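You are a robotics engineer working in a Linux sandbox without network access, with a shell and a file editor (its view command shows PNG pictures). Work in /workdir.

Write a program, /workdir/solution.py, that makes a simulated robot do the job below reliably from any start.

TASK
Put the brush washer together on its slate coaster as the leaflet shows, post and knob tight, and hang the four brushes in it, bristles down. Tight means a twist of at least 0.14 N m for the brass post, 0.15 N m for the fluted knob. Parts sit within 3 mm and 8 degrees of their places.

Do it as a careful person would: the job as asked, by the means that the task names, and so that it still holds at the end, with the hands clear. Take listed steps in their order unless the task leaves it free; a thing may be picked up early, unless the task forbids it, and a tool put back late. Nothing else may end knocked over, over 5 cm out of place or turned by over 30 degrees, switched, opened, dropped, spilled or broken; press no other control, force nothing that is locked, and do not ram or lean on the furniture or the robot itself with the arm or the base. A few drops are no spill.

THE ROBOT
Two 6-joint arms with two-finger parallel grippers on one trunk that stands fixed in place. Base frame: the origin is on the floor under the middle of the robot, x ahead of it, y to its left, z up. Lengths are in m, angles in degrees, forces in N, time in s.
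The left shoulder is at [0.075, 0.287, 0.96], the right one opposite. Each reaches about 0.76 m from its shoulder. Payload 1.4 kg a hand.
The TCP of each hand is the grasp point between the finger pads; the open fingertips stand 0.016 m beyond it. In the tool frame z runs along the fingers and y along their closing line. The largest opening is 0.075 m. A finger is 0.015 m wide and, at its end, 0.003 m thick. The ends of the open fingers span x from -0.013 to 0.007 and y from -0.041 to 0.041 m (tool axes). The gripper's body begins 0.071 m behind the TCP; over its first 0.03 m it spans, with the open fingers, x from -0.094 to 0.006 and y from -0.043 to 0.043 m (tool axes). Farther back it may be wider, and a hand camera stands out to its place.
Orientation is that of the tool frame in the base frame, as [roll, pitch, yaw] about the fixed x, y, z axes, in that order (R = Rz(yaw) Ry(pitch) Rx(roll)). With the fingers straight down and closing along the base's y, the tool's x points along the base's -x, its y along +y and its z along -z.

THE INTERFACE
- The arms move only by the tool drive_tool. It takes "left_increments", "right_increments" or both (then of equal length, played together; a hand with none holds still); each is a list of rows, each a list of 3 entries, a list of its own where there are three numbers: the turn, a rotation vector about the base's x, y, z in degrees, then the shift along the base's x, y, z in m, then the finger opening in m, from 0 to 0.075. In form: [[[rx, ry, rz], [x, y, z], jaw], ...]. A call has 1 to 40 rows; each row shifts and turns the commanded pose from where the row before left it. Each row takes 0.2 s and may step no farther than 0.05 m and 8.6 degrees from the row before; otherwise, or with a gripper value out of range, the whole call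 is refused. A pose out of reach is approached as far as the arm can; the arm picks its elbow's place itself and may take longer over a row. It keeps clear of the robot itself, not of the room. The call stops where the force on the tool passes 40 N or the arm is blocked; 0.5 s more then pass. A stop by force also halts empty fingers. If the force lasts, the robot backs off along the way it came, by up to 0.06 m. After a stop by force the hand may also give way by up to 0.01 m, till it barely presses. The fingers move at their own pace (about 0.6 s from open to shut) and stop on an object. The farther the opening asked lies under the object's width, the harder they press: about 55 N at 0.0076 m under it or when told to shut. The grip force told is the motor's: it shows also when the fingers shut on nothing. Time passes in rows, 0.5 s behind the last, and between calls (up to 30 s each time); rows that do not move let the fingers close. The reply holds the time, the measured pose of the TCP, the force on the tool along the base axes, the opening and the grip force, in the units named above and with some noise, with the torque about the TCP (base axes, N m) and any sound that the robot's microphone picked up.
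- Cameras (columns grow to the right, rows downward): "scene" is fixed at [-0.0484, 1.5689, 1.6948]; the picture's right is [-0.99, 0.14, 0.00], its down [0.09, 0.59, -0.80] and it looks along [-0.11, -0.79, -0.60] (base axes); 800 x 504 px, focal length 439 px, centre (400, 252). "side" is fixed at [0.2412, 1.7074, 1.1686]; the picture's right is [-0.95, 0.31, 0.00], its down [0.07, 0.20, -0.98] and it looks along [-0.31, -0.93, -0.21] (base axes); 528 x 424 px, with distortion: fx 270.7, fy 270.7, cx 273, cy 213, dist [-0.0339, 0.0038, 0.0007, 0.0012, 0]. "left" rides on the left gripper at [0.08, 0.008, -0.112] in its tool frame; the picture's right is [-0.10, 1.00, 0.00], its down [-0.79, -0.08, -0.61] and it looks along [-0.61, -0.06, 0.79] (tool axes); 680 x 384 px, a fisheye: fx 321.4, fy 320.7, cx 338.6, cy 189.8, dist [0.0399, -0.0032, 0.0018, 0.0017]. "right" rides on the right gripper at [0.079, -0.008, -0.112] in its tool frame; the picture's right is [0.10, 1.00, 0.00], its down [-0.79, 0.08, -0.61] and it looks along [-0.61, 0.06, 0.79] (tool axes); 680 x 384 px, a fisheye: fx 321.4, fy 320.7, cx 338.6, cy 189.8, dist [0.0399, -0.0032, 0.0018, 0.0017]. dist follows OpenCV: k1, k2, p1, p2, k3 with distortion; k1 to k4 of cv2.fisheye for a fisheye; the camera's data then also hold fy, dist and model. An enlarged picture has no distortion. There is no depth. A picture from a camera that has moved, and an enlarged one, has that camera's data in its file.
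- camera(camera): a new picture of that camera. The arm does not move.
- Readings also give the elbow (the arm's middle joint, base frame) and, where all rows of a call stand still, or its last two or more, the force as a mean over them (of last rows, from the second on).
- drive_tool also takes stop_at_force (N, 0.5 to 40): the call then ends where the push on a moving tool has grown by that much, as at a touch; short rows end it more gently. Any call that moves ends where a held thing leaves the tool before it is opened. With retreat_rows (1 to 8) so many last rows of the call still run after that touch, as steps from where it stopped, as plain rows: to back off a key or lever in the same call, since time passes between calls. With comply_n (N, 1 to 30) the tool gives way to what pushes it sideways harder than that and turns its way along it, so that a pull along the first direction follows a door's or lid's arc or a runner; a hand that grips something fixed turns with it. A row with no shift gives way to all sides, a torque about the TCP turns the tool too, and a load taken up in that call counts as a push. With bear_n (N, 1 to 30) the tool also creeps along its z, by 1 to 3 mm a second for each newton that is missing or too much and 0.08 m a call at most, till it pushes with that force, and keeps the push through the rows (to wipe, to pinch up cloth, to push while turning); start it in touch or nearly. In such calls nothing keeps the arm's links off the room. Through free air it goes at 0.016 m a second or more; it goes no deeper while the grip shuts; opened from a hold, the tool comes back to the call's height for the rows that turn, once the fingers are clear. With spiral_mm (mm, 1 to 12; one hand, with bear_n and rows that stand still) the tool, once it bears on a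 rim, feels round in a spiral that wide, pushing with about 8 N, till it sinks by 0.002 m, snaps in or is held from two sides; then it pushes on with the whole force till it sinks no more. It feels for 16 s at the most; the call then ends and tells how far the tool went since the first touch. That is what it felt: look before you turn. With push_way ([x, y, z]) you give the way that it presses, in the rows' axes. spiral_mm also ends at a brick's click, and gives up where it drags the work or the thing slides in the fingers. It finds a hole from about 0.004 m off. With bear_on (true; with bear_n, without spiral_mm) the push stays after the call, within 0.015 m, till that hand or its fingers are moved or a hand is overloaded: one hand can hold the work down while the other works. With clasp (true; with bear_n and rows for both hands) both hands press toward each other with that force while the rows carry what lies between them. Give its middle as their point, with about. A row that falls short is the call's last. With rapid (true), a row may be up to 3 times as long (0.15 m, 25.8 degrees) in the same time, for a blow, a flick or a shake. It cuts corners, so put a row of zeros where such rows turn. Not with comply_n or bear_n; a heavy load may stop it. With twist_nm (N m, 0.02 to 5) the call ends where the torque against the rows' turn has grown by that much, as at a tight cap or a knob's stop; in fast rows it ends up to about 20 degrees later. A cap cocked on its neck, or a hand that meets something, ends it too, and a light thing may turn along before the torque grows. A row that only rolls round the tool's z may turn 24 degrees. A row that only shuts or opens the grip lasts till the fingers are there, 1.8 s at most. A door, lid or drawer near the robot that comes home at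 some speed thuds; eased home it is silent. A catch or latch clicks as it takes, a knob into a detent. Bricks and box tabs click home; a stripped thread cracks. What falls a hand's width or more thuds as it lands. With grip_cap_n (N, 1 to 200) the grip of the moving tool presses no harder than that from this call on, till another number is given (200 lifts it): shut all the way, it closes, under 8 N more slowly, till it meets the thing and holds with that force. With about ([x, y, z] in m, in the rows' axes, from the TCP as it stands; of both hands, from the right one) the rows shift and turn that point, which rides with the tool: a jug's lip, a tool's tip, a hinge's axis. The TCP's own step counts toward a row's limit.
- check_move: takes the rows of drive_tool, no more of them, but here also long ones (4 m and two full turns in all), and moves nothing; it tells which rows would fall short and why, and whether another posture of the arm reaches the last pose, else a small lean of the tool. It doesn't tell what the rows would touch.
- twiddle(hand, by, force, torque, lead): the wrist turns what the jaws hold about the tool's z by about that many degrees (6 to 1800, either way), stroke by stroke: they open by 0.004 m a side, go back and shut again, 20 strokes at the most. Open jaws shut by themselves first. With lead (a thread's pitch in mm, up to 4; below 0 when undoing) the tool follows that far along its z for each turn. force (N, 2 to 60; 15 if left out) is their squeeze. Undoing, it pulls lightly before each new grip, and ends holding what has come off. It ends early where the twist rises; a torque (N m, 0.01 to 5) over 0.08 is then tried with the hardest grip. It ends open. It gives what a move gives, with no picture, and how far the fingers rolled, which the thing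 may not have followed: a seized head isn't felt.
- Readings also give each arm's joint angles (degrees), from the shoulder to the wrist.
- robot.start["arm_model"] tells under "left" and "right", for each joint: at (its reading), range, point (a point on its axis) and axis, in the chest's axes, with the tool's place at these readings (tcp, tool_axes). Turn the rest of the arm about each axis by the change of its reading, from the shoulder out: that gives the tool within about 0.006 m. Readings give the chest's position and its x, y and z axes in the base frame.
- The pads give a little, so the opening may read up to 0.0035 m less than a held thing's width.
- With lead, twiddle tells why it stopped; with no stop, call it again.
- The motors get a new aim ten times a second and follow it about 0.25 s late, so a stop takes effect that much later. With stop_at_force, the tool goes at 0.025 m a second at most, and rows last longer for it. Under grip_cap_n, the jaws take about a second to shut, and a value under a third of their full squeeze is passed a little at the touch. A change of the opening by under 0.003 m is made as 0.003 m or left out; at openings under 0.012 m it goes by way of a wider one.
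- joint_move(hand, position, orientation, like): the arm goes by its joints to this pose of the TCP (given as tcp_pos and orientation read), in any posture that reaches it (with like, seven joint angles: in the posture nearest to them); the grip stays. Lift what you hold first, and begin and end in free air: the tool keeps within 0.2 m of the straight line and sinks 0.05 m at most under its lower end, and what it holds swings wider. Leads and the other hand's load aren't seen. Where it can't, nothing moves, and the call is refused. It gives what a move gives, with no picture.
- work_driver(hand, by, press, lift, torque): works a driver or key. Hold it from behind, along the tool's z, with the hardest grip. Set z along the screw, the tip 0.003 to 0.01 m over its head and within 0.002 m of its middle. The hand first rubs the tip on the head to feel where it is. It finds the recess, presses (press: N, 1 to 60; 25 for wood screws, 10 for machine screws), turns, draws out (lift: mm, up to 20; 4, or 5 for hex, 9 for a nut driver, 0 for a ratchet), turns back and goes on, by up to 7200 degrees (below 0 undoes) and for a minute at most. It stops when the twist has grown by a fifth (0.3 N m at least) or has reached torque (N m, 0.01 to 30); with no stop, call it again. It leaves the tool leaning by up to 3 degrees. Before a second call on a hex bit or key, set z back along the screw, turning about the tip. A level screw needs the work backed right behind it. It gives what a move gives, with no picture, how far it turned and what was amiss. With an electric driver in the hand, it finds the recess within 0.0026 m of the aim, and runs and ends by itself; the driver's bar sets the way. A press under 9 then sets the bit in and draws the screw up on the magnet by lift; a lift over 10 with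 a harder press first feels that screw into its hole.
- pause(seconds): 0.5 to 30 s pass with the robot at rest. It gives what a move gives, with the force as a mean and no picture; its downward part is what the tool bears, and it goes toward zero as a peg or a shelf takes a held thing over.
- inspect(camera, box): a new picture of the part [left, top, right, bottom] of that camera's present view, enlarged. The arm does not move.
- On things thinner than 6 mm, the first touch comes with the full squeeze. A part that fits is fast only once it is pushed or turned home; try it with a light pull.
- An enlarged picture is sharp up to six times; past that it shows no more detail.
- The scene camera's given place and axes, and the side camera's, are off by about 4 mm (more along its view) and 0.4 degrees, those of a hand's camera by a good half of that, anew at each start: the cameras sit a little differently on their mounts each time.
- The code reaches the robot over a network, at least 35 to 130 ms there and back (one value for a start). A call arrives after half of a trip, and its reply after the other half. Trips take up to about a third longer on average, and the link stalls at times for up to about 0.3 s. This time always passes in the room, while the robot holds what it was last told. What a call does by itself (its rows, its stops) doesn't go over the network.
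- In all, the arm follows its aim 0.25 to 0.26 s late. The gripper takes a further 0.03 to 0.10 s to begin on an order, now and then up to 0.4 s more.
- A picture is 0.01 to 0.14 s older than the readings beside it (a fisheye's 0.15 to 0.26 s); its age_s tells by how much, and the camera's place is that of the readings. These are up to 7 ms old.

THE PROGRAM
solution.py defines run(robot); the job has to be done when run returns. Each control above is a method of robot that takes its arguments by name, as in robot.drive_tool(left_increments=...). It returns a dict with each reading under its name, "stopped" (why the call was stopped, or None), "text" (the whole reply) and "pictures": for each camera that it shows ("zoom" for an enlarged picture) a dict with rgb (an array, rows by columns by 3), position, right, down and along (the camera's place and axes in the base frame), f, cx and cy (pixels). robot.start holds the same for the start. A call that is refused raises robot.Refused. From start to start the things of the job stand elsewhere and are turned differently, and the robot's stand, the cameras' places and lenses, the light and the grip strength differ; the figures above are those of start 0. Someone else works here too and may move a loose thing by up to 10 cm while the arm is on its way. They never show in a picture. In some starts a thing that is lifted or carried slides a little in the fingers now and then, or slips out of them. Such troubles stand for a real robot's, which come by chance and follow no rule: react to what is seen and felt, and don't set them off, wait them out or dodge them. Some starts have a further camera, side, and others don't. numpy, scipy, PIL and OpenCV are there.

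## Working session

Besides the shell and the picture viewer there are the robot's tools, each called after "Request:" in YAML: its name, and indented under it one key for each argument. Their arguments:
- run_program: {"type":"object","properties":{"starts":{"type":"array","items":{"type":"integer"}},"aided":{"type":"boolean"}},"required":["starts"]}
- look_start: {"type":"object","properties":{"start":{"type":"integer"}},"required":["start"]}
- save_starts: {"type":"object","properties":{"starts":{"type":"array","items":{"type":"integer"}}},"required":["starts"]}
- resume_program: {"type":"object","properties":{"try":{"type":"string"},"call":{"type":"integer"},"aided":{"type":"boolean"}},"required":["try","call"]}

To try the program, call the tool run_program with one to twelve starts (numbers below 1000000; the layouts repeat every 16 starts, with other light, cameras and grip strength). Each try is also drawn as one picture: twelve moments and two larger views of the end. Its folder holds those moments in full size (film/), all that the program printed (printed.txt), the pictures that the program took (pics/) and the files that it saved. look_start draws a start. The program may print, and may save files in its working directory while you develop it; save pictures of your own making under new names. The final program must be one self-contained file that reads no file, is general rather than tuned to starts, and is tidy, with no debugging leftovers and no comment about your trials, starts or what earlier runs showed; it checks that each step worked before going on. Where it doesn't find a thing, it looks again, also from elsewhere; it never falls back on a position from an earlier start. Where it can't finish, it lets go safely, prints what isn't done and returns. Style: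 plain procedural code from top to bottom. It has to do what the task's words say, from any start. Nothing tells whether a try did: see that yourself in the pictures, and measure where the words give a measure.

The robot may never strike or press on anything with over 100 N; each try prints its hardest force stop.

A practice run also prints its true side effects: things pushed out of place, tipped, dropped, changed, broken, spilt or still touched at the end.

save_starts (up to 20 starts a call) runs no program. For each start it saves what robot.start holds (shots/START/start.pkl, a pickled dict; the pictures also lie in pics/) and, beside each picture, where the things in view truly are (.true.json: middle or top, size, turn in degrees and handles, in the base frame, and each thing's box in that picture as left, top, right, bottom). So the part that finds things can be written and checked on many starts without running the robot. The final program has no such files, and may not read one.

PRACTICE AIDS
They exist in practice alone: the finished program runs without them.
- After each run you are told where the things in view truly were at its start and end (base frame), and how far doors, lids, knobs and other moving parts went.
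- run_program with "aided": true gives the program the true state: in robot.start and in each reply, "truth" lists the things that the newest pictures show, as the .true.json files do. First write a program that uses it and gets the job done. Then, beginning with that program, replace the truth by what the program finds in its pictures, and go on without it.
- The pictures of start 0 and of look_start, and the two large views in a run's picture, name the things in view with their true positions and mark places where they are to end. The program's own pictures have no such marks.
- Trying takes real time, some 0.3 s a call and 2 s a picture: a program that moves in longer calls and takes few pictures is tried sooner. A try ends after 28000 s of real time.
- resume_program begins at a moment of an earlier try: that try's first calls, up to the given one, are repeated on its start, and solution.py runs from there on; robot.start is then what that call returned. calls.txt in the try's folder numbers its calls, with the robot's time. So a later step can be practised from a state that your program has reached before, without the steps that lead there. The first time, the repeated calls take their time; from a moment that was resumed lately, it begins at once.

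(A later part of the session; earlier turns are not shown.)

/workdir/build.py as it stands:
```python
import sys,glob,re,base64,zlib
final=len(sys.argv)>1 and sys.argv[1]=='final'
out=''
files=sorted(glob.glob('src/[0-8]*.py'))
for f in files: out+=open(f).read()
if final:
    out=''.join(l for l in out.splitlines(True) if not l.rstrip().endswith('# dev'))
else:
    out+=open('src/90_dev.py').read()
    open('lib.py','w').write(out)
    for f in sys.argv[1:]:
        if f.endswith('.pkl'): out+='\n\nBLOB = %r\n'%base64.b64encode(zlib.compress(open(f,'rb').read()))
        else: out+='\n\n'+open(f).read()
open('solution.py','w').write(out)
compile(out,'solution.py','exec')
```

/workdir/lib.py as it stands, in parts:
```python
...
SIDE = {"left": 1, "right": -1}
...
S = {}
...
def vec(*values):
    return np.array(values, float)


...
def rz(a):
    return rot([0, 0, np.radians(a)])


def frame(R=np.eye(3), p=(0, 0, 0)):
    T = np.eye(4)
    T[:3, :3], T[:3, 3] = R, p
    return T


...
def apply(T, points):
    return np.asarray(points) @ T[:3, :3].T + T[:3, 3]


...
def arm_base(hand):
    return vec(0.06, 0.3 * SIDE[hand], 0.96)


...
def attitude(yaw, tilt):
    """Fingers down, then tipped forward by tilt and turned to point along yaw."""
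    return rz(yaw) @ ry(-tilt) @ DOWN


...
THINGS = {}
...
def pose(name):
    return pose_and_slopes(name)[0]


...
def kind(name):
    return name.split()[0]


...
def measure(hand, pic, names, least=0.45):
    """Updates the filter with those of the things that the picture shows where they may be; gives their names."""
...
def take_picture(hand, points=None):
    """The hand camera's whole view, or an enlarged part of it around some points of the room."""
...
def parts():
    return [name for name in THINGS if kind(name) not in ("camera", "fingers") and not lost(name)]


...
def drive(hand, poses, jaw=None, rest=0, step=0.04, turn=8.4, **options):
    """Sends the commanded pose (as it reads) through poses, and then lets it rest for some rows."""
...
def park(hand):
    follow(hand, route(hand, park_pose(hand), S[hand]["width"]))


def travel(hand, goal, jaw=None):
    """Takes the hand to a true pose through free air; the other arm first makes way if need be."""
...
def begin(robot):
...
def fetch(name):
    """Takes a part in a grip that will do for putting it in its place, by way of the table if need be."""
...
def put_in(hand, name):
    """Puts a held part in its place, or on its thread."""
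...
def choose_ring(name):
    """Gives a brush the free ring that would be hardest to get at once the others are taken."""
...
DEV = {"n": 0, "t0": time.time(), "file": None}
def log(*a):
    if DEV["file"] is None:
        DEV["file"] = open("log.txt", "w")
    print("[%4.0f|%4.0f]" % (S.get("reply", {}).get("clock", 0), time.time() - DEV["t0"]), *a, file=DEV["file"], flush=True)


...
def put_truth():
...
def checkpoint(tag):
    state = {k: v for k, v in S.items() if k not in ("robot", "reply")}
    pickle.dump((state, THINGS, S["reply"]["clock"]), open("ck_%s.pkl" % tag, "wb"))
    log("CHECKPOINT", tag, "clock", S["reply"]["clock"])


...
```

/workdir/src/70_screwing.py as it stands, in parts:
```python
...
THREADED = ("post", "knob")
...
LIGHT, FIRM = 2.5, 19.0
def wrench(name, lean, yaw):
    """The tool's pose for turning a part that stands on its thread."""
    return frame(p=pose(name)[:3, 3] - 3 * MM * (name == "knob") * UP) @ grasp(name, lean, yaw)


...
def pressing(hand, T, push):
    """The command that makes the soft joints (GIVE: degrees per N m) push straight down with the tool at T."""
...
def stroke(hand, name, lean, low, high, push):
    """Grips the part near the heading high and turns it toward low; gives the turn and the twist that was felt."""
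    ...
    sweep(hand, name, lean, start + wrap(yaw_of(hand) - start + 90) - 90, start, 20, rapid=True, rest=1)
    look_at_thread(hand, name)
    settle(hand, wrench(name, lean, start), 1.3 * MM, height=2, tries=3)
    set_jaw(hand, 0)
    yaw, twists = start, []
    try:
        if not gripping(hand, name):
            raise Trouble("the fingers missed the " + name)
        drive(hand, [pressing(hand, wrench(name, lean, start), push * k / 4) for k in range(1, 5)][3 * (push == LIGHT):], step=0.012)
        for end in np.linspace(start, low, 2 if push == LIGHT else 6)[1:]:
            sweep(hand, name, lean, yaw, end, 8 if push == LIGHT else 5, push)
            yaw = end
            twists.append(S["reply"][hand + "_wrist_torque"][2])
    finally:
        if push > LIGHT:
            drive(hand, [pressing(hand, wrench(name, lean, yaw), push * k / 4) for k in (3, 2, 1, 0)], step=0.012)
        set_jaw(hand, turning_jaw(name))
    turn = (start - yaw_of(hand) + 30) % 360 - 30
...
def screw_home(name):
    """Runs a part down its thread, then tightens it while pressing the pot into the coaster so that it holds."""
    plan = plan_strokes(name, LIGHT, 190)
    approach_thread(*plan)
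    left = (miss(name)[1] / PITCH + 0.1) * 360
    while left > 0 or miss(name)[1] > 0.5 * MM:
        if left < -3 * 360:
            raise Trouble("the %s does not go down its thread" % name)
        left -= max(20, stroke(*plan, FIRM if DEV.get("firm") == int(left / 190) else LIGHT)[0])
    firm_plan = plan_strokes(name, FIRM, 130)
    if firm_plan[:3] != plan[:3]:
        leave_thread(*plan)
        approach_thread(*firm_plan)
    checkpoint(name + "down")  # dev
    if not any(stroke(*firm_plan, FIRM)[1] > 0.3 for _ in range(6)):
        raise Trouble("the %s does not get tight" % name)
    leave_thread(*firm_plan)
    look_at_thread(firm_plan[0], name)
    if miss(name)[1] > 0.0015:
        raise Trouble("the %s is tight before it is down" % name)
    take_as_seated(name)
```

```bash
cd /workdir && python3 - <<'E'
s=open('src/70_screwing.py').read()
s=s.replace('stroke(*plan, FIRM if DEV.get("firm") == int(left / 190) else LIGHT)[0]','stroke(*plan, LIGHT)[0]')
s=s.replace('''        drive(hand, [pressing(hand, wrench(name, lean, start), push * k / 4) for k in range(1, 5)][3 * (push == LIGHT):], step=0.012)
''','''        ramp = [push] if push == LIGHT else np.linspace(push / 4, push, 4)
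        drive(hand, [pressing(hand, wrench(name, lean, start), part) for part in ramp], step=0.012)
''')
open('src/70_screwing.py','w').write(s)
E
cat > dev/x2.py <<'E'
def dev_survey():
    for h in SIDE:
        for az, tilt in ((-25, 5), (15, 15)):
            az = az * SIDE[h]
            T = frame(attitude(az, tilt), arm_base(h) + rz(az)[:, 0] * 0.33 + vec(0, 0, 0.0))
            travel(h, T)
            pic = take_picture(h)
            measure(h, pic, ["fingers " + h])
            measure(h, pic, [n for n in parts() if n != "block"])
        measure(h, take_picture(h, apply(pose(h), [[0, .045, .01], [0, -.045, .01]])), ["fingers " + h])
def run(robot):
    begin(robot); put_truth()
    S["taken"] = [(*apply(pose(b), [0, 0, .085]), 0.045) for b in THINGS if kind(b) == "brush"]
    try:
        dev_survey()
        for name in ["pot", "sieve", "post", "holder", "knob"] + ["brush %d" % i for i in range(4)]:
            if kind(name) == "brush":
                choose_ring(name)
            put_in(fetch(name), name)
            checkpoint(name.replace(" ", ""))
            if name in THREADED:
                screw_home(name)
                checkpoint(name + "tight")
        for hand in SIDE:
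            park(hand)
        print("all done")
    except Trouble as e:
        print("TROUBLE", name, e); log("TROUBLE", name, e)
        for h in SIDE: robot.camera(camera=h)
        robot.camera(camera="scene")
E
python3 build.py dev/x2.py && ./lg 019_start4 "truth:" 170 | sed -n 60,130p
```

```text
[ 616| 602] fit038 right x1.8 sur 9 brush 0 0.90/267 d2.1mm 3.2deg
[ 626| 617] fit039 right x1.9 sur 6 brush 0 0.89/270 d1.5mm 0.5deg
[ 630| 624] fit040 left x2.5 sur 60 brush 0 0.95/240 d5.5mm 1.2deg | holder 0.87/374 d2.2mm 0.4deg | pot 0.98/158 d3.2mm 0.4deg
[ 631| 625] step 88.0 [ 1.58 -1.04 92.89] 0.7 lag [-0.79 0.97 -2.83] [-1.0, 0.6, 1.9]
[ 632| 626] step 84.0 [ 1.73 0.11 83.15] 0.4 lag [ 0.19 -0.11 -1.74] [-2.2, -2.1, 1.6]
[ 632| 628] fit041 left x2.7 sur 7 brush 0 0.96/260 d0.9mm 0.3deg | holder 0.89/386 d0.6mm 0.1deg | pot 0.99/153 d0.5mm 0.1deg
[ 633| 629] step 81.0 [-0.17 2.93 77.73] 0.5 lag [1.84 0.28 1.52] [-1.1, -1.4, -0.6]
[ 634| 630] step 79.0 [ 0.37 -0.17 80.19] 0.4 lag [1.9 0.35 0.49] [-1.3, -1.2, -0.3]
[ 634| 632] fit042 left x2.8 sur 4 brush 0 0.90/264 d0.4mm 0.2deg | holder 0.91/393 d0.7mm 0.1deg | pot 0.99/148 d0.6mm 0.0deg
[ 635| 634] step 73.0 [ 1.16 -1.24 75.79] 0.4 lag [ 0.98 -0.84 -2.21] [0.5, 0.7, 1.3]
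[ 636| 636] step 59.2 [-1.71 -0.71 60.22] 0.4 lag [-0.12 0.64 -2.81] [-2.0, 0.1, 1.3]
[ 636| 637] fit043 left x3.1 sur 2 brush 0 0.86/244 d0.5mm 0.2deg | holder 0.89/398 d0.7mm 0.0deg | pot 0.98/152 d0.4mm 0.0deg
[ 638| 640] step 45.4 [-0.01 0.1 42.87] 0.3 lag [-0.31 0.05 0.07] [0.7, -0.5, 0.3]
[ 638| 643] step 31.6 [-0.13 -0.48 31.7 ] 0.3 lag [-0.4 0. 0.2] [0.3, -0.5, 1.8]
[ 638| 644] fit044 left x3.6 sur 3 brush 0 0.92/252 d1.8mm 0.2deg | holder 0.88/438 d0.5mm 0.1deg | pot 0.96/158 d0.3mm 0.0deg
[ 640| 646] step 17.8 [-1.33 -1.16 18.01] 0.4 lag [-1.56 1.22 0.6 ] [0.3, -1.2, 2.5]
[ 641| 648] step 4.0 [-0.45 -0.89 5.11] 0.4 lag [-2.21 1.66 -0.21] [1.1, -0.5, 1.4]
[ 641| 650] fit045 left x3.7 sur 2 brush 0 0.88/233 d2.1mm 0.2deg | holder 0.89/431 d0.4mm 0.0deg | pot 0.97/307 d0.0mm 0.0deg
[ 642| 651] step 4.0 [-0.86 -1.57 4.05] 0.3 lag [-3.19 2.17 -0.02] [3.0, 2.3, -2.6]
[ 642| 653] fit046 left x3.7 sur 4 brush 0 0.85/235 d0.8mm 0.1deg | holder 0.90/437 d0.2mm 0.1deg | pot 0.98/307 d0.5mm 0.0deg
[ 644| 657] fit047 left x3.7 sur 5 brush 0 0.87/233 d2.4mm 0.5deg | holder 0.88/422 d0.5mm 0.1deg | pot 0.98/370 d0.3mm 0.0deg
[ 644| 657] placed brush 0 True (0.000, (-0.000), 0.056)
[ 644| 657] CHECKPOINT brush0 clock 644.0
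[ 644| 657] rings {0: (3.248), 1: (0.625), 2: (0.776)}
[ 644| 659] plan brush 1 (inf, None, None, None) ((5.512), 'right', 115, (0.000))
[ 653| 669] fit048 right x3.3 sur 2 brush 1 0.82/556 d2.2mm 0.5deg
[ 654| 672] fit049 right x2.6 sur 10 brush 1 0.78/793 d4.1mm 0.5deg
[ 660| 677] gripped brush 1 0.010 [ 0.07 -0.51 0.11 -2.45 1.12 -1.91]
[ 661| 681] fit050 right x1.8 sur 4 brush 1 0.83/613 d2.3mm 1.3deg
[ 665| 687] fit051 right x1.9 sur 2 brush 1 0.77/624 d1.7mm 1.1deg
[ 672| 696] fit052 right x3.2 sur 3 brush 1 0.89/491 d5.5mm 1.2deg
[ 672| 696] plan brush 1 ((1.924), 'right', 70, (-0.002)) ((1.924), 'right', 70, (-0.002))
[ 676| 700] fit053 right x3.0 sur 3 brush 1 0.98/250 d3.3mm 0.3deg
[ 678| 703] fit054 right x2.4 sur 4 brush 1 0.96/287 d1.8mm 0.3deg
[ 681| 706] gripped brush 1 0.009 [ 0. 0.48 0.16 1.21 -1.56 -0.57]
[ 682| 709] fit055 right x1.8 sur 1 brush 1 0.89/235 d7.6mm 3.3deg
[ 689| 719] fit056 right x1.9 sur 1 brush 1 0.81/233 d1.1mm 0.8deg
[ 690| 722] fit057 left x2.7 sur 4 brush 1 0.94/262 d2.1mm 0.2deg | holder 0.80/338 d1.3mm 0.2deg | pot 0.97/126 d1.1mm 0.1deg
[ 692| 724] step 88.0 [-0.13 0.06 88.63] 0.4 lag [-0.59 0.9 -2.51] [1.8, 0.8, 4.2]
[ 692| 725] step 84.0 [-0.14 1.16 83.02] 0.2 lag [ 0.15 0.55 -1.65] [-1.2, -1.4, 2.9]
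[ 692| 726] fit058 left x2.9 sur 3 brush 1 0.94/278 d0.8mm 0.2deg | holder 0.82/351 d0.2mm 0.0deg | pot 0.97/132 d0.1mm 0.0deg
[ 693| 728] step 81.0 [ 0.03 0.31 80.97] 0.2 lag [ 0.64 0.77 -1.75] [-2.6, -3.3, -0.3]
[ 694| 730] step 79.0 [ 0. 0.22 78.91] 0.2 lag [ 0.86 0.8 -1.72] [1.2, 2.7, 1.7]
[ 694| 731] fit059 left x3.0 sur 3 brush 1 0.92/280 d0.6mm 0.2deg | holder 0.83/346 d0.3mm 0.0deg | pot 0.98/132 d0.1mm 0.0deg
[ 695| 733] step 73.0 [-0.04 -0.07 72.33] 0.2 lag [ 0.6 0.68 -1.22] [1.2, -0.2, 0.4]
[ 696| 735] step 59.2 [-0.67 -1.08 59.54] 0.1 lag [-0.46 0.62 -1.65] [0.1, -0.1, 2.1]
[ 696| 736] fit060 left x3.3 sur 0 brush 1 0.90/263 d0.8mm 0.1deg | holder 0.83/348 d0.2mm 0.0deg | pot 0.98/135 d0.2mm 0.0deg
[ 697| 739] step 45.4 [ 0.15 -0.42 43.97] 0.1 lag [-0.92 -0.15 -0.51] [0.6, -0.2, 0.3]
[ 698| 741] step 31.6 [-1.21 -0.88 32.41] 0.3 lag [-1.69 0.65 -1.28] [-0.6, -0.3, 1.2]
[ 698| 742] fit061 left x3.5 sur 1 brush 1 0.88/257 d0.5mm 0.1deg | holder 0.85/360 d0.2mm 0.0deg | pot 0.97/247 d0.3mm 0.0deg
[ 700| 745] step 17.8 [-0.94 -0.51 18.76] 0.4 lag [-2.21 1.48 -2.09] [1.8, -0.5, 5.4]
[ 701| 748] step 4.0 [-0.95 -0.99 4.82] 0.5 lag [-2.95 2.34 -2.74] [0.9, 0.4, 3.9]
[ 701| 749] fit062 left x3.6 sur 4 brush 1 0.80/232 d1.4mm 0.3deg | holder 0.85/350 d0.3mm 0.1deg | pot 0.98/395 d0.7mm 0.0deg
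[ 702| 751] step 4.0 [-2.6 -0.66 3.18] 0.5 lag [-3.3 3.8 -1.88] [-3.5, -6.1, -0.1]
[ 702| 753] fit063 left x3.6 sur 3 brush 1 0.82/235 d1.1mm 0.7deg | holder 0.87/350 d0.1mm 0.0deg | pot 0.98/396 d0.5mm 0.0deg
[ 704| 759] fit064 left x3.6 sur 2 brush 1 0.88/248 d1.3mm 0.4deg | holder 0.85/330 d0.1mm 0.1deg | pot 0.97/407 d0.6mm 0.0deg
[ 704| 759] placed brush 1 True (0.000, (2.431e-05), 0.755)
[ 704| 759] CHECKPOINT brush1 clock 704.2
[ 704| 759] rings {1: (0.637), 2: (0.775)}
[ 704| 761] plan brush 2 (inf, None, None, None) ((5.261), 'right', 110, (0.000))
[ 713| 771] fit065 right x3.3 sur 3 brush 2 0.88/473 d1.2mm 0.9deg
[ 714| 775] fit066 right x2.6 sur 7 brush 2 0.82/688 d3.0mm 0.4deg
[ 718| 779] gripped brush 2 0.009 [-0.02 0.2 -0.04 -0.29 0.13 1.06]
[ 720| 783] fit067 right x2.0 sur 1 brush 2 0.79/543 d1.3mm 0.7deg
[ 724| 789] fit068 right x2.0 sur 1 brush 2 0.89/551 d0.8mm 0.3deg
[ 732| 801] fit069 right x3.0 sur 3 brush 2 0.89/447 d5.9mm 2.5deg
[ 732| 802] plan brush 2 ((1.933), 'right', 70, (0.016)) ((1.933), 'right', 70, (0.016))
[ 735| 808] fit070 right x3.0 sur 2 brush 2 0.92/255 d2.3mm 0.2deg
[ 736| 811] fit071 right x2.4 sur 1 brush 2 0.95/298 d1.0mm 0.3deg
[ 742| 817] gripped brush 2 0.009 [ 0.67 -0.25 -0.19 -0.18 -1.52 -1.1 ]
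[ 743| 821] fit072 right x1.8 sur 5 brush 2 0.85/246 d9.5mm 4.6deg
```

View /workdir/start0/pics/000_scene.png

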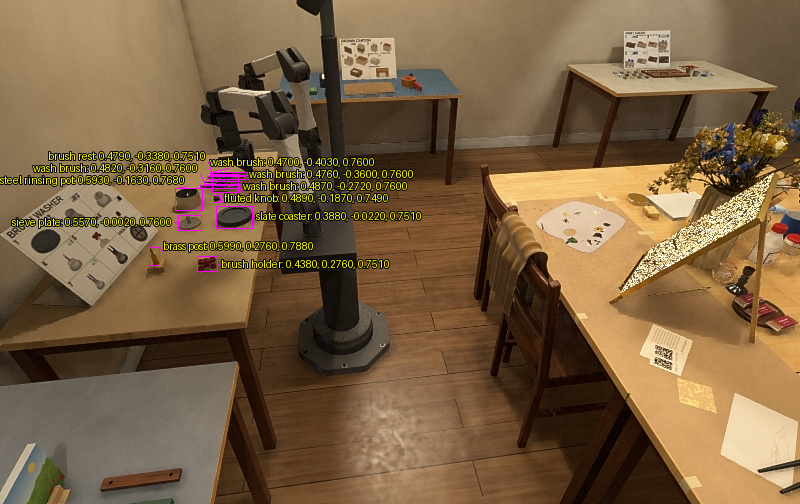

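Request:
run_program:
  starts: [0,1,2,3,5,6,7,9,10,12,13,14]
  aided: true

```text
start 0: the program ran to its end; ended at 39 s after 41 calls; force stops 0; side effects: none; picture: runs/020_start0/film.png
truly, at the start (base frame, m): slate coaster middle [0.388, -0.022, 0.751], turned 1.0 degrees; steel rinsing pot middle [0.593, -0.163, 0.768], turned -94.0 degrees; sieve plate middle [0.557, -0.002, 0.76], turned 24.0 degrees; brush holder middle [0.438, 0.276, 0.751], turned 58.0 degrees; wash brush middle [0.487, -0.272, 0.76], turned -97.0 degrees; wash brush middle [0.482, -0.316, 0.76], turned -97.0 degrees; wash brush middle [0.476, -0.36, 0.76], turned -97.0 degrees; wash brush middle [0.47, -0.403, 0.76], turned -97.0 degrees; brass post middle [0.599, 0.276, 0.788], turned -87.0 degrees; fluted knob middle [0.489, -0.187, 0.749], turned -84.0 degrees; brush rest middle [0.479, -0.338, 0.751], turned -7.0 degrees
truly, at the end (base frame, m): slate coaster middle [0.388, -0.022, 0.751], turned 1.0 degrees; steel rinsing pot middle [0.388, -0.021, 0.784], turned -60.0 degrees; sieve plate middle [0.557, -0.002, 0.76], turned 24.0 degrees; brush holder middle [0.438, 0.276, 0.751], turned 58.0 degrees; wash brush middle [0.487, -0.272, 0.76], turned -97.0 degrees; wash brush middle [0.482, -0.316, 0.76], turned -97.0 degrees; wash brush middle [0.47, -0.403, 0.76], turned -97.0 degrees; brass post middle [0.599, 0.276, 0.788], turned -87.0 degrees; fluted knob middle [0.489, -0.187, 0.749], turned -84.0 degrees; post block middle [0.599, 0.276, 0.752], turned -87.0 degrees; brush rest middle [0.479, -0.338, 0.751], turned -7.0 degrees
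TROUBLE pot the pot does not sit in its place

start 1: the program ran to its end; ended at 280 s after 236 calls; force stops 0; side effects: bw knob is still touched; picture: runs/020_start1/film.png
truly, at the start (base frame, m): slate coaster middle [0.323, 0.071, 0.751], turned 25.0 degrees; steel rinsing pot middle [0.283, 0.27, 0.768], turned 178.0 degrees; sieve plate middle [0.54, 0.122, 0.76], turned 137.0 degrees; brush holder middle [0.369, 0.433, 0.751], turned -172.0 degrees; wash brush middle [0.422, -0.112, 0.76], turned -85.0 degrees; wash brush middle [0.426, -0.156, 0.76], turned -85.0 degrees; wash brush middle [0.429, -0.2, 0.76], turned -85.0 degrees; wash brush middle [0.433, -0.244, 0.76], turned -85.0 degrees; brass post middle [0.466, 0.339, 0.788], turned -52.0 degrees; fluted knob middle [0.579, -0.057, 0.749], turned -153.0 degrees; post block middle [0.466, 0.339, 0.752], turned -52.0 degrees; brush rest middle [0.427, -0.178, 0.751], turned 5.0 degrees
truly, at the end (base frame, m): slate coaster middle [0.323, 0.071, 0.751], turned 25.0 degrees; steel rinsing pot middle [0.324, 0.071, 0.784], turned -32.0 degrees; sieve plate middle [0.324, 0.071, 0.78], turned -97.0 degrees; brush holder middle [0.324, 0.072, 0.863], turned 124.0 degrees; wash brush middle [0.422, -0.112, 0.76], turned -85.0 degrees; wash brush middle [0.426, -0.156, 0.76], turned -85.0 degrees; wash brush middle [0.429, -0.2, 0.76], turned -85.0 degrees; wash brush middle [0.433, -0.244, 0.76], turned -85.0 degrees; brass post middle [0.324, 0.071, 0.842], turned 17.0 degrees; fluted knob middle [0.317, 0.059, 0.902], turned -121.0 degrees; brush rest middle [0.427, -0.178, 0.751], turned 5.0 degrees; post block middle [0.46, 0.339, 0.752], turned -52.0 degrees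; leaflet middle [0.702, 0.439, 0.873], turned -98.0 degrees
TROUBLE knob the knob and its place are not both in sight

start 2: the program ran to its end; ended at 521 s after 398 calls; force stops 0; side effects: none; picture: runs/020_start2/film.png
truly, at the start (base frame, m): slate coaster middle [0.35, 0.003, 0.751], turned 74.0 degrees; steel rinsing pot middle [0.304, 0.358, 0.768], turned 173.0 degrees; sieve plate middle [0.388, 0.171, 0.76], turned -73.0 degrees; brush holder middle [0.316, 0.538, 0.751], turned -95.0 degrees; wash brush middle [0.414, -0.187, 0.76], turned -85.0 degrees; wash brush middle [0.417, -0.231, 0.76], turned -85.0 degrees; wash brush middle [0.421, -0.275, 0.76], turned -85.0 degrees; wash brush middle [0.424, -0.318, 0.76], turned -85.0 degrees; brass post middle [0.432, 0.397, 0.788], turned -62.0 degrees; fluted knob middle [0.474, 0.0, 0.749], turned 1.0 degrees; post block middle [0.432, 0.397, 0.752], turned -62.0 degrees; leaflet middle [0.608, 0.316, 0.873], turned -83.0 degrees; brush rest middle [0.419, -0.253, 0.751], turned 5.0 degrees
truly, at the end (base frame, m): slate coaster middle [0.35, 0.003, 0.751], turned 74.0 degrees; steel rinsing pot middle [0.35, 0.004, 0.784], turned -173.0 degrees; sieve plate middle [0.35, 0.004, 0.78], turned -10.0 degrees; brush holder middle [0.35, 0.005, 0.863], turned 132.0 degrees; wash brush middle [0.322, 0.086, 0.747], turned -64.0 degrees; wash brush middle [0.417, -0.231, 0.76], turned -85.0 degrees; wash brush middle [0.421, -0.275, 0.76], turned -85.0 degrees; wash brush middle [0.424, -0.318, 0.76], turned -85.0 degrees; brass post middle [0.35, 0.004, 0.842], turned -33.0 degrees; fluted knob middle [0.35, 0.004, 0.883], turned -87.0 degrees; brush rest middle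 [0.419, -0.253, 0.751], turned 5.0 degrees; post block middle [0.427, 0.395, 0.752], turned -62.0 degrees; leaflet middle [0.608, 0.316, 0.873], turned -83.0 degrees
TROUBLE brush 0 the brush 0 does not sit in its place

start 3: the program ran to its end; ended at 630 s after 510 calls; force stops 0; side effects: none; picture: runs/020_start3/film.png
truly, at the start (base frame, m): slate coaster middle [0.238, 0.044, 0.751], turned 83.0 degrees; steel rinsing pot middle [0.227, 0.236, 0.768], turned 118.0 degrees; sieve plate middle [0.467, 0.116, 0.76], turned 8.0 degrees; brush holder middle [0.441, 0.516, 0.751], turned 179.0 degrees; wash brush middle [0.433, -0.179, 0.76], turned -97.0 degrees; wash brush middle [0.427, -0.222, 0.76], turned -97.0 degrees; wash brush middle [0.422, -0.266, 0.76], turned -97.0 degrees; wash brush middle [0.417, -0.31, 0.76], turned -97.0 degrees; brass post middle [0.34, 0.284, 0.788], turned -90.0 degrees; fluted knob middle [0.401, -0.049, 0.749], turned -168.0 degrees; post block middle [0.34, 0.284, 0.752], turned -90.0 degrees; brush rest middle [0.425, -0.244, 0.751], turned -7.0 degrees
truly, at the end (base frame, m): slate coaster middle [0.238, 0.044, 0.751], turned 82.0 degrees; steel rinsing pot middle [0.239, 0.043, 0.784], turned 13.0 degrees; sieve plate middle [0.238, 0.042, 0.78], turned -153.0 degrees; brush holder middle [0.238, 0.042, 0.863], turned -134.0 degrees; wash brush middle [0.219, 0.062, 0.872], turned 7.0 degrees; wash brush middle [0.207, 0.068, 0.817], turned 178.0 degrees; wash brush middle [0.265, 0.064, 0.813], turned -58.0 degrees; wash brush middle [0.416, -0.311, 0.76], turned -98.0 degrees; brass post middle [0.239, 0.043, 0.842], turned 105.0 degrees; fluted knob middle [0.239, 0.043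, 0.883], turned -22.0 degrees; post block middle [0.335, 0.284, 0.752], turned -90.0 degrees; brush rest middle [0.424, -0.245, 0.751], turned -8.0 degrees
TROUBLE brush 2 the brush 2 does not sit in its place

start 5: the program ran to its end; ended at 23 s after 24 calls; force stops 0; side effects: none; picture: runs/020_start5/film.png
truly, at the start (base frame, m): slate coaster middle [0.384, 0.067, 0.751], turned -92.0 degrees; steel rinsing pot middle [0.309, 0.235, 0.768], turned 4.0 degrees; sieve plate middle [0.512, 0.232, 0.76], turned -8.0 degrees; brush holder middle [0.455, 0.458, 0.751], turned -123.0 degrees; wash brush middle [0.378, -0.152, 0.76], turned -122.0 degrees; wash brush middle [0.355, -0.189, 0.76], turned -122.0 degrees; wash brush middle [0.332, -0.227, 0.76], turned -122.0 degrees; wash brush middle [0.309, -0.264, 0.76], turned -122.0 degrees; brass post middle [0.51, 0.36, 0.788], turned -90.0 degrees; fluted knob middle [0.52, -0.063, 0.749], turned -55.0 degrees; brush rest middle [0.343, -0.208, 0.751], turned -32.0 degrees; post block middle [0.51, 0.36, 0.752], turned -90.0 degrees
truly, at the end (base frame, m): slate coaster middle [0.384, 0.067, 0.751], turned -92.0 degrees; steel rinsing pot middle [0.287, 0.211, 0.768], turned 10.0 degrees; sieve plate middle [0.512, 0.232, 0.76], turned -8.0 degrees; brush holder middle [0.455, 0.458, 0.751], turned -123.0 degrees; wash brush middle [0.378, -0.152, 0.76], turned -122.0 degrees; wash brush middle [0.355, -0.189, 0.76], turned -122.0 degrees; wash brush middle [0.332, -0.227, 0.76], turned -122.0 degrees; wash brush middle [0.309, -0.264, 0.76], turned -122.0 degrees; brass post middle [0.51, 0.36, 0.788], turned -90.0 degrees; fluted knob middle [0.52, -0.063,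 0.749], turned -55.0 degrees; post block middle [0.51, 0.36, 0.752], turned -90.0 degrees; brush rest middle [0.343, -0.208, 0.751], turned -32.0 degrees
TROUBLE pot stopped in row 4 (left hand): the held thing left the tool; the commanded pose is now the measured one

start 6: the program ran to its end; ended at 678 s after 494 calls; force stops 0; side effects: none; picture: runs/020_start6/film.png
truly, at the start (base frame, m): slate coaster middle [0.47, -0.202, 0.751], turned -4.0 degrees; steel rinsing pot middle [0.277, -0.153, 0.768], turned -99.0 degrees; sieve plate middle [0.407, 0.01, 0.76], turned -104.0 degrees; brush holder middle [0.288, 0.088, 0.751], turned -81.0 degrees; wash brush middle [0.432, -0.369, 0.76], turned -87.0 degrees; wash brush middle [0.434, -0.413, 0.76], turned -87.0 degrees; wash brush middle [0.436, -0.457, 0.76], turned -87.0 degrees; wash brush middle [0.438, -0.501, 0.76], turned -87.0 degrees; brass post middle [0.558, 0.105, 0.788], turned -87.0 degrees; fluted knob middle [0.313, -0.326, 0.749], turned 98.0 degrees; brush rest middle [0.435, -0.435, 0.751], turned 3.0 degrees; post block middle [0.558, 0.105, 0.752], turned -87.0 degrees
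truly, at the end (base frame, m): slate coaster middle [0.47, -0.202, 0.751], turned -4.0 degrees; steel rinsing pot middle [0.47, -0.201, 0.784], turned -60.0 degrees; sieve plate middle [0.469, -0.201, 0.78], turned -47.0 degrees; brush holder middle [0.47, -0.201, 0.863], turned -172.0 degrees; wash brush middle [0.498, -0.197, 0.872], turned -53.0 degrees; wash brush middle [0.442, -0.205, 0.872], turned -37.0 degrees; wash brush middle [0.466, -0.173, 0.872], turned -84.0 degrees; wash brush middle [0.474, -0.228, 0.872], turned -18.0 degrees; brass post middle [0.47, -0.201, 0.842], turned -38.0 degrees; fluted knob middle [0.47, -0.201, 0.883], turned 60.0 degrees; brush rest middle [0.435, -0.437, 0.751], turned 2.0 degrees
all done

start 7: the program ran to its end; ended at 40 s after 42 calls; force stops 0; side effects: none; picture: runs/020_start7/film.png
truly, at the start (base frame, m): slate coaster middle [0.467, -0.032, 0.751], turned 180.0 degrees; steel rinsing pot middle [0.371, 0.253, 0.768], turned 32.0 degrees; sieve plate middle [0.547, 0.211, 0.76], turned -128.0 degrees; brush holder middle [0.451, 0.492, 0.751], turned -68.0 degrees; wash brush middle [0.412, -0.22, 0.76], turned -84.0 degrees; wash brush middle [0.417, -0.264, 0.76], turned -84.0 degrees; wash brush middle [0.422, -0.307, 0.76], turned -84.0 degrees; wash brush middle [0.426, -0.351, 0.76], turned -84.0 degrees; brass post middle [0.584, 0.377, 0.788], turned -122.0 degrees; fluted knob middle [0.606, 0.08, 0.749], turned -14.0 degrees; brush rest middle [0.419, -0.286, 0.751], turned 6.0 degrees; post block middle [0.584, 0.377, 0.752], turned -122.0 degrees
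truly, at the end (base frame, m): slate coaster middle [0.467, -0.032, 0.751], turned 180.0 degrees; steel rinsing pot middle [0.467, -0.032, 0.784], turned 0.0 degrees; sieve plate middle [0.584, 0.27, 0.76], turned -125.0 degrees; brush holder middle [0.451, 0.492, 0.751], turned -68.0 degrees; wash brush middle [0.412, -0.22, 0.76], turned -84.0 degrees; wash brush middle [0.417, -0.264, 0.76], turned -84.0 degrees; wash brush middle [0.422, -0.307, 0.76], turned -84.0 degrees; wash brush middle [0.426, -0.351, 0.76], turned -84.0 degrees; brass post middle [0.584, 0.377, 0.788], turned -122.0 degrees; fluted knob middle [0.606, 0.08, 0.749], turned -14.0 degrees; post block middle [0.584, 0.377, 0.752], turned -122.0 degrees; brush rest middle [0.419, -0.286, 0.751], turned 6.0 degrees; leaflet middle [0.796, 0.265, 0.873], turned -101.0 degrees
TROUBLE sieve the sieve is not where it was

start 9: the program ran to its end; ended at 291 s after 245 calls; force stops 0; side effects: bw knob is still touched; picture: runs/020_start9/film.png
truly, at the start (base frame, m): slate coaster middle [0.446, 0.059, 0.751], turned 129.0 degrees; steel rinsing pot middle [0.361, 0.238, 0.768], turned 49.0 degrees; sieve plate middle [0.612, 0.12, 0.76], turned 94.0 degrees; brush holder middle [0.455, 0.469, 0.751], turned -110.0 degrees; wash brush middle [0.418, -0.212, 0.76], turned -65.0 degrees; wash brush middle [0.436, -0.252, 0.76], turned -65.0 degrees; wash brush middle [0.455, -0.292, 0.76], turned -65.0 degrees; wash brush middle [0.473, -0.332, 0.76], turned -65.0 degrees; brass post middle [0.484, 0.354, 0.788], turned -105.0 degrees; fluted knob middle [0.638, -0.052, 0.749], turned -134.0 degrees; post block middle [0.484, 0.354, 0.752], turned -105.0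 degrees; brush rest middle [0.446, -0.272, 0.751], turned 25.0 degrees
truly, at the end (base frame, m): slate coaster middle [0.446, 0.059, 0.751], turned 128.0 degrees; steel rinsing pot middle [0.446, 0.059, 0.784], turned 165.0 degrees; sieve plate middle [0.446, 0.058, 0.78], turned -146.0 degrees; brush holder middle [0.445, 0.059, 0.863], turned -165.0 degrees; wash brush middle [0.418, -0.212, 0.76], turned -65.0 degrees; wash brush middle [0.436, -0.252, 0.76], turned -65.0 degrees; wash brush middle [0.455, -0.292, 0.76], turned -65.0 degrees; wash brush middle [0.473, -0.332, 0.76], turned -65.0 degrees; brass post middle [0.446, 0.059, 0.842], turned -33.0 degrees; fluted knob middle [0.647, -0.048, 0.867], turned -134.0 degrees; brush rest middle [0.446, -0.272, 0.751], turned 25.0 degrees; post block middle [0.479, 0.353, 0.752], turned -105.0 degrees; leaflet middle [0.824, 0.251, 0.873], turned -97.0 degrees
TROUBLE knob a pose was out of reach of the right arm

start 10: the program ran to its end; ended at 264 s after 203 calls; force stops 0; side effects: bw holder is still touched; picture: runs/020_start10/film.png
truly, at the start (base frame, m): slate coaster middle [0.486, 0.087, 0.751], turned 127.0 degrees; steel rinsing pot middle [0.352, 0.265, 0.768], turned -125.0 degrees; sieve plate middle [0.498, 0.274, 0.76], turned -74.0 degrees; brush holder middle [0.41, 0.515, 0.751], turned 174.0 degrees; wash brush middle [0.504, -0.098, 0.76], turned -104.0 degrees; wash brush middle [0.493, -0.141, 0.76], turned -104.0 degrees; wash brush middle [0.482, -0.183, 0.76], turned -104.0 degrees; wash brush middle [0.471, -0.226, 0.76], turned -104.0 degrees; brass post middle [0.407, 0.41, 0.788], turned -73.0 degrees; fluted knob middle [0.315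, 0.061, 0.749], turned -145.0 degrees; post block middle [0.407, 0.41, 0.752], turned -73.0 degrees; brush rest middle [0.487, -0.162, 0.751], turned -14.0 degrees
truly, at the end (base frame, m): slate coaster middle [0.486, 0.087, 0.751], turned 127.0 degrees; steel rinsing pot middle [0.485, 0.087, 0.784], turned -4.0 degrees; sieve plate middle [0.486, 0.087, 0.78], turned 56.0 degrees; brush holder middle [0.485, 0.089, 0.9], turned 124.0 degrees; wash brush middle [0.504, -0.098, 0.76], turned -104.0 degrees; wash brush middle [0.493, -0.141, 0.76], turned -104.0 degrees; wash brush middle [0.482, -0.183, 0.76], turned -104.0 degrees; wash brush middle [0.471, -0.226, 0.76], turned -104.0 degrees; brass post middle [0.485, 0.087, 0.842], turned -28.0 degrees; fluted knob middle [0.315, 0.061, 0.749], turned -145.0 degrees; brush rest middle [0.487, -0.162, 0.751], turned -14.0 degrees; post block middle [0.403, 0.41, 0.752], turned -73.0 degrees; leaflet middle [0.743, 0.351, 0.873], turned -78.0 degrees
TROUBLE holder the holder and its place are not both in sight

start 12: the program ran to its end; ended at 135 s after 169 calls; force stops 0; side effects: bw post is still touched; picture: runs/020_start12/film.png
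truly, at the start (base frame, m): slate coaster middle [0.455, -0.025, 0.751], turned 94.0 degrees; steel rinsing pot middle [0.358, 0.245, 0.768], turned -5.0 degrees; sieve plate middle [0.5, 0.206, 0.76], turned -160.0 degrees; brush holder middle [0.572, 0.521, 0.751], turned -167.0 degrees; wash brush middle [0.451, -0.188, 0.76], turned -83.0 degrees; wash brush middle [0.456, -0.232, 0.76], turned -83.0 degrees; wash brush middle [0.461, -0.275, 0.76], turned -83.0 degrees; wash brush middle [0.467, -0.319, 0.76], turned -83.0 degrees; brass post middle [0.42, 0.421, 0.788], turned -115.0 degrees; fluted knob middle [0.558, 0.062, 0.749], turned -175.0 degrees; brush rest middle [0.459, -0.253, 0.751], turned 7.0 degrees; post block middle [0.42, 0.421, 0.752], turned -115.0 degrees
truly, at the end (base frame, m): slate coaster middle [0.455, -0.025, 0.751], turned 94.0 degrees; steel rinsing pot middle [0.455, -0.025, 0.784], turned -30.0 degrees; sieve plate middle [0.455, -0.026, 0.78], turned 164.0 degrees; brush holder middle [0.572, 0.521, 0.751], turned -167.0 degrees; wash brush middle [0.451, -0.188, 0.76], turned -83.0 degrees; wash brush middle [0.456, -0.232, 0.76], turned -83.0 degrees; wash brush middle [0.461, -0.275, 0.76], turned -83.0 degrees; wash brush middle [0.467, -0.319, 0.76], turned -83.0 degrees; brass post middle [0.454, -0.025, 0.86], turned -165.0 degrees; fluted knob middle [0.558, 0.062, 0.749], turned -175.0 degrees; brush rest middle [0.459, -0.253, 0.751], turned 7.0 degrees; leaflet middle [0.735, 0.236, 0.873], turned -82.0 degrees
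TROUBLE post the post does not go in

start 13: the program ran to its end; ended at 619 s after 500 calls; force stops 0; side effects: bw brush1 is still touched; picture: runs/020_start13/film.png
truly, at the start (base frame, m): slate coaster middle [0.529, -0.11, 0.751], turned -69.0 degrees; steel rinsing pot middle [0.494, 0.204, 0.768], turned -176.0 degrees; sieve plate middle [0.477, 0.071, 0.76], turned 175.0 degrees; brush holder middle [0.433, 0.336, 0.751], turned 164.0 degrees; wash brush middle [0.396, -0.26, 0.76], turned -97.0 degrees; wash brush middle [0.391, -0.304, 0.76], turned -97.0 degrees; wash brush middle [0.386, -0.347, 0.76], turned -97.0 degrees; wash brush middle [0.381, -0.391, 0.76], turned -97.0 degrees; brass post middle [0.59, 0.235, 0.788], turned -83.0 degrees; fluted knob middle [0.563, 0.078, 0.749], turned -44.0 degrees; brush rest middle [0.389, -0.325, 0.751], turned -7.0 degrees; post block middle [0.59, 0.235, 0.752], turned -83.0 degrees
truly, at the end (base frame, m): slate coaster middle [0.529, -0.11, 0.751], turned -69.0 degrees; steel rinsing pot middle [0.529, -0.109, 0.784], turned -33.0 degrees; sieve plate middle [0.529, -0.109, 0.78], turned -35.0 degrees; brush holder middle [0.529, -0.109, 0.863], turned 97.0 degrees; wash brush middle [0.555, -0.108, 0.971], turned -73.0 degrees; wash brush middle [0.391, -0.304, 0.76], turned -97.0 degrees; wash brush middle [0.386, -0.347, 0.76], turned -97.0 degrees; wash brush middle [0.381, -0.391, 0.76], turned -97.0 degrees; brass post middle [0.529, -0.109, 0.842], turned 46.0 degrees; fluted knob middle [0.529, -0.109, 0.883], turned -60.0 degrees; post block middle [0.58, 0.236, 0.752], turned -82.0 degrees; leaflet middle [0.761, 0.206, 0.873], turned -83.0 degrees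; brush rest middle [0.389, -0.325, 0.751], turned -6.0 degrees
TROUBLE brush 0 the brush 0 and its place are not both in sight

start 14: the program ran to its end; ended at 45 s after 45 calls; force stops 0; side effects: none; picture: runs/020_start14/film.png
truly, at the start (base frame, m): slate coaster middle [0.475, 0.067, 0.751], turned 7.0 degrees; steel rinsing pot middle [0.331, 0.259, 0.768], turned 78.0 degrees; sieve plate middle [0.56, 0.258, 0.76], turned -155.0 degrees; brush holder middle [0.39, 0.461, 0.751], turned 112.0 degrees; wash brush middle [0.487, -0.151, 0.76], turned -69.0 degrees; wash brush middle [0.503, -0.192, 0.76], turned -69.0 degrees; wash brush middle [0.519, -0.233, 0.76], turned -69.0 degrees; wash brush middle [0.535, -0.274, 0.76], turned -69.0 degrees; brass post middle [0.416, 0.361, 0.788], turned -98.0 degrees; fluted knob middle [0.422, -0.068, 0.749], turned 49.0 degrees; post block middle [0.416, 0.361, 0.752], turned -98.0 degrees; brush rest middle [0.511, -0.213, 0.751], turned 21.0 degrees; leaflet middle [0.753, 0.294, 0.873], turned -83.0 degrees
truly, at the end (base frame, m): slate coaster middle [0.475, 0.067, 0.751], turned 7.0 degrees; steel rinsing pot middle [0.476, 0.068, 0.784], turned 60.0 degrees; sieve plate middle [0.555, 0.257, 0.76], turned -159.0 degrees; brush holder middle [0.39, 0.461, 0.751], turned 112.0 degrees; wash brush middle [0.487, -0.151, 0.76], turned -69.0 degrees; wash brush middle [0.503, -0.192, 0.76], turned -69.0 degrees; wash brush middle [0.519, -0.233, 0.76], turned -69.0 degrees; wash brush middle [0.535, -0.274, 0.76], turned -69.0 degrees; brass post middle [0.416, 0.361, 0.788], turned -98.0 degrees; fluted knob middle [0.422, -0.068, 0.749], turned 49.0 degrees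; post block middle [0.416, 0.361, 0.752], turned -98.0 degrees; leaflet middle [0.753, 0.294, 0.873], turned -83.0 degrees; brush rest middle [0.511, -0.213, 0.751], turned 21.0 degrees
TROUBLE sieve stopped in row 4 (left hand): the held thing left the tool; the commanded pose is now the measured one
```

```bash
cd /workdir; for s in 0 5 14 7; do echo == $s; ./lg 020_start$s "zzz" 200 | tail -n 14; done
```

```text
== 0
[ 32| 63] step 12.0 [-0.13 -0.11 13.05] 0.5 lag [3.37 4.88 3.5 ] [0.8, 0.5, -0.2]
[ 33| 64] step 10.0 [-0.12 -0.23 10.15] 0.5 lag [3.49 5.09 3.35] [0.3, -0.4, 0.3]
[ 33| 66] fit017 right x2.2 sur 1 pot 0.89/887 d0.0mm 0.0deg | coaster 0.80/673 d0.3mm 0.1deg
[ 33| 66] truth: pot [-0. -0. 0.] z766 tilt 1/1 yaw -60.0 | coaster [-1. -0. 1.] z740 tilt 0/0 yaw 1.0
[ 34| 67] step 4.0 [-0.94 -0.73 1.95] 0.2 lag [4.7 5.36 5.38] [-1.9, -1.3, -0.7]
[ 35| 69] step -1.0 [-0.04 0.37 0.12] 0.1 lag [4.82 5.01 4.23] [-2.2, -2.2, -1.3]
[ 36| 70] step -1.0 [-0.04 0.47 0.02] 0.1 lag [4.87 4.54 3.21] [-1.3, -1.2, -1.8]
[ 36| 72] fit018 right x2.1 sur 0 pot 0.81/868 d0.0mm 0.0deg | coaster 0.73/759 d0.4mm 0.1deg
[ 36| 72] truth: pot [-1. -1. 0.] z756 tilt 0/0 yaw -60.0 | coaster [-1. -0. 1.] z740 tilt 0/0 yaw 1.0
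[ 38| 76] fit019 right x2.5 sur 19 pot 0.38/937 d5.1mm 0.3deg | coaster 0.80/571 d2.4mm 0.4deg
[ 38| 77] fit020 right x2.5 sur 10 coaster 0.77/599 d2.4mm 0.4deg
[ 38| 77] truth: coaster [-1. -0. 1.] z740 tilt 0/0 yaw 1.0
[ 38| 77] placed pot False (0.003, (-2.710e-05), 0.516)
[ 38| 77] TROUBLE pot the pot does not sit in its place
== 5
[ 11| 20] fit009 right x1.0 sur 0 fingers right 0.96/250 d0.0mm 0.0deg
[ 11| 20] truth: 
[ 11| 20] fit010 right x1.0 sur 9 coaster 0.94/32 d6.3mm 0.3deg | knob 0.82/50 d6.9mm 0.3deg | brush 0 0.94/49 d6.4mm 0.2deg | brush 1 1.00/31 d6.4mm 0.5deg
[ 11| 20] truth: coaster [ 0. -1. 0.] z740 tilt 0/0 yaw -92.0 | knob [ 1. -0. 1.] z740 tilt 0/0 yaw -55.0 | brush 0 [-1. -0. -1.] z753 tilt 91/90 yaw -122.0 | brush 1 [-1. -1. -0.] z753 tilt 90/90 yaw
[ 11| 21] fit011 right x3.1 sur 18 fingers right 0.86/308 d0.5mm 0.3deg
[ 11| 21] truth: 
[ 11| 22] plan pot ((0.086), 'left', 15, (325.937)) ((0.086), 'left', 15, (325.937))
[ 14| 27] fit012 left x2.6 sur 4 pot 0.81/1062 d2.7mm 0.3deg
[ 14| 27] truth: pot [-0. -0. -0.] z740 tilt 0/0 yaw 4.0
[ 16| 31] fit013 left x2.3 sur 1 pot 0.84/1122 d1.2mm 0.1deg
[ 16| 31] truth: pot [-0. -0. -0.] z740 tilt 0/0 yaw 4.0
[ 22| 36] gripped pot 0.007 [ 0.15 0.28 0.08 -1.04 -0.04 -1.51]
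[ 23| 38] TEXT stopped in row 4 (left hand): the held thing left the tool; the commanded pose is now the measured one
[ 23| 38] TROUBLE pot stopped in row 4 (left hand): the held thing left the tool; the commanded pose is now the measured one
== 14
[ 31| 68] fit021 left x2.1 sur 1 pot 0.92/950 d0.0mm 0.0deg | coaster 0.86/825 d1.0mm 0.0deg
[ 31| 68] truth: pot [-1. -1. 0.] z756 tilt 0/0 yaw 60.0 | coaster [ 0. -0. 1.] z740 tilt 0/0 yaw 7.0
[ 34| 73] fit022 left x2.6 sur 3 pot 0.90/1096 d2.1mm 0.5deg | coaster 0.84/668 d0.8mm 0.0deg
[ 34| 73] truth: pot [-1. -1. 0.] z756 tilt 0/0 yaw 60.0 | coaster [ 0. -0. 1.] z740 tilt 0/0 yaw 7.0
[ 34| 73] placed pot True (0.000, (-2.955e-06), 0.085)
[ 34| 73] CHECKPOINT pot clock 33.8
[ 34| 73] plan sieve ((0.288), 'left', 20, (151.253)) ((0.288), 'left', 20, (151.253))
[ 38| 79] fit023 left x3.6 sur 1 sieve 0.94/703 d1.5mm 0.1deg
[ 38| 79] truth: sieve [-0. 1. 0.] z740 tilt 0/0 yaw -155.0
[ 39| 83] fit024 left x3.2 sur 1 sieve 0.94/757 d1.0mm 0.2deg
[ 39| 83] truth: sieve [-0. 1. 0.] z740 tilt 0/0 yaw -155.0
[ 43| 86] gripped sieve 0.016 [ 0.08 0.19 -0.02 -0.01 0.36 0.79]
[ 44| 89] TEXT stopped in row 4 (left hand): the held thing left the tool; the commanded pose is now the measured one
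[ 44| 89] TROUBLE sieve stopped in row 4 (left hand): the held thing left the tool; the commanded pose is now the measured one
== 7
[ 29| 61] step 4.0 [-0.44 1.68 6.98] 0.3 lag [ 4.95 -1.92 7.33] [1.4, -1.6, -1.7]
[ 30| 63] step -1.0 [-0.84 1.21 0.68] 0.6 lag [ 4.42 -0.65 5.65] [2.1, -2.1, -1.4]
[ 31| 64] step -1.0 [-0.12 -0.43 -0.18] 0.3 lag [ 4.54 -1.18 4.89] [-3.5, 1.6, -0.9]
[ 31| 66] fit018 left x2.2 sur 0 pot 0.93/883 d0.0mm 0.0deg | coaster 0.86/847 d0.4mm 0.1deg
[ 31| 66] truth: pot [ 1. -0. 0.] z756 tilt 0/0 yaw 0.0 | coaster [ 0. -0. 0.] z740 tilt 0/0 yaw 180.0
[ 34| 72] fit019 left x2.6 sur 12 pot 0.88/1079 d4.0mm 0.9deg | coaster 0.88/689 d2.4mm 0.3deg
[ 34| 72] truth: pot [-0. 0. 0.] z756 tilt 0/0 yaw 0.0 | coaster [ 0. -0. 0.] z740 tilt 0/0 yaw 180.0
[ 34| 72] placed pot True (0.000, (0.000), 0.069)
[ 34| 72] CHECKPOINT pot clock 33.7
[ 34| 73] plan sieve ((0.303), 'left', 20, (471.077)) ((0.303), 'left', 20, (471.077))
[ 38| 79] fit020 left x3.7 sur 1 sieve 0.91/691 d1.0mm 0.0deg
[ 38| 79] truth: sieve [-0. 1. 0.] z740 tilt 0/0 yaw -128.0
[ 39| 83] fit021 left x3.3 sur 6 sieve 0.14/735 d4.0mm 0.6deg
[ 39| 83] TROUBLE sieve the sieve is not where it was
```

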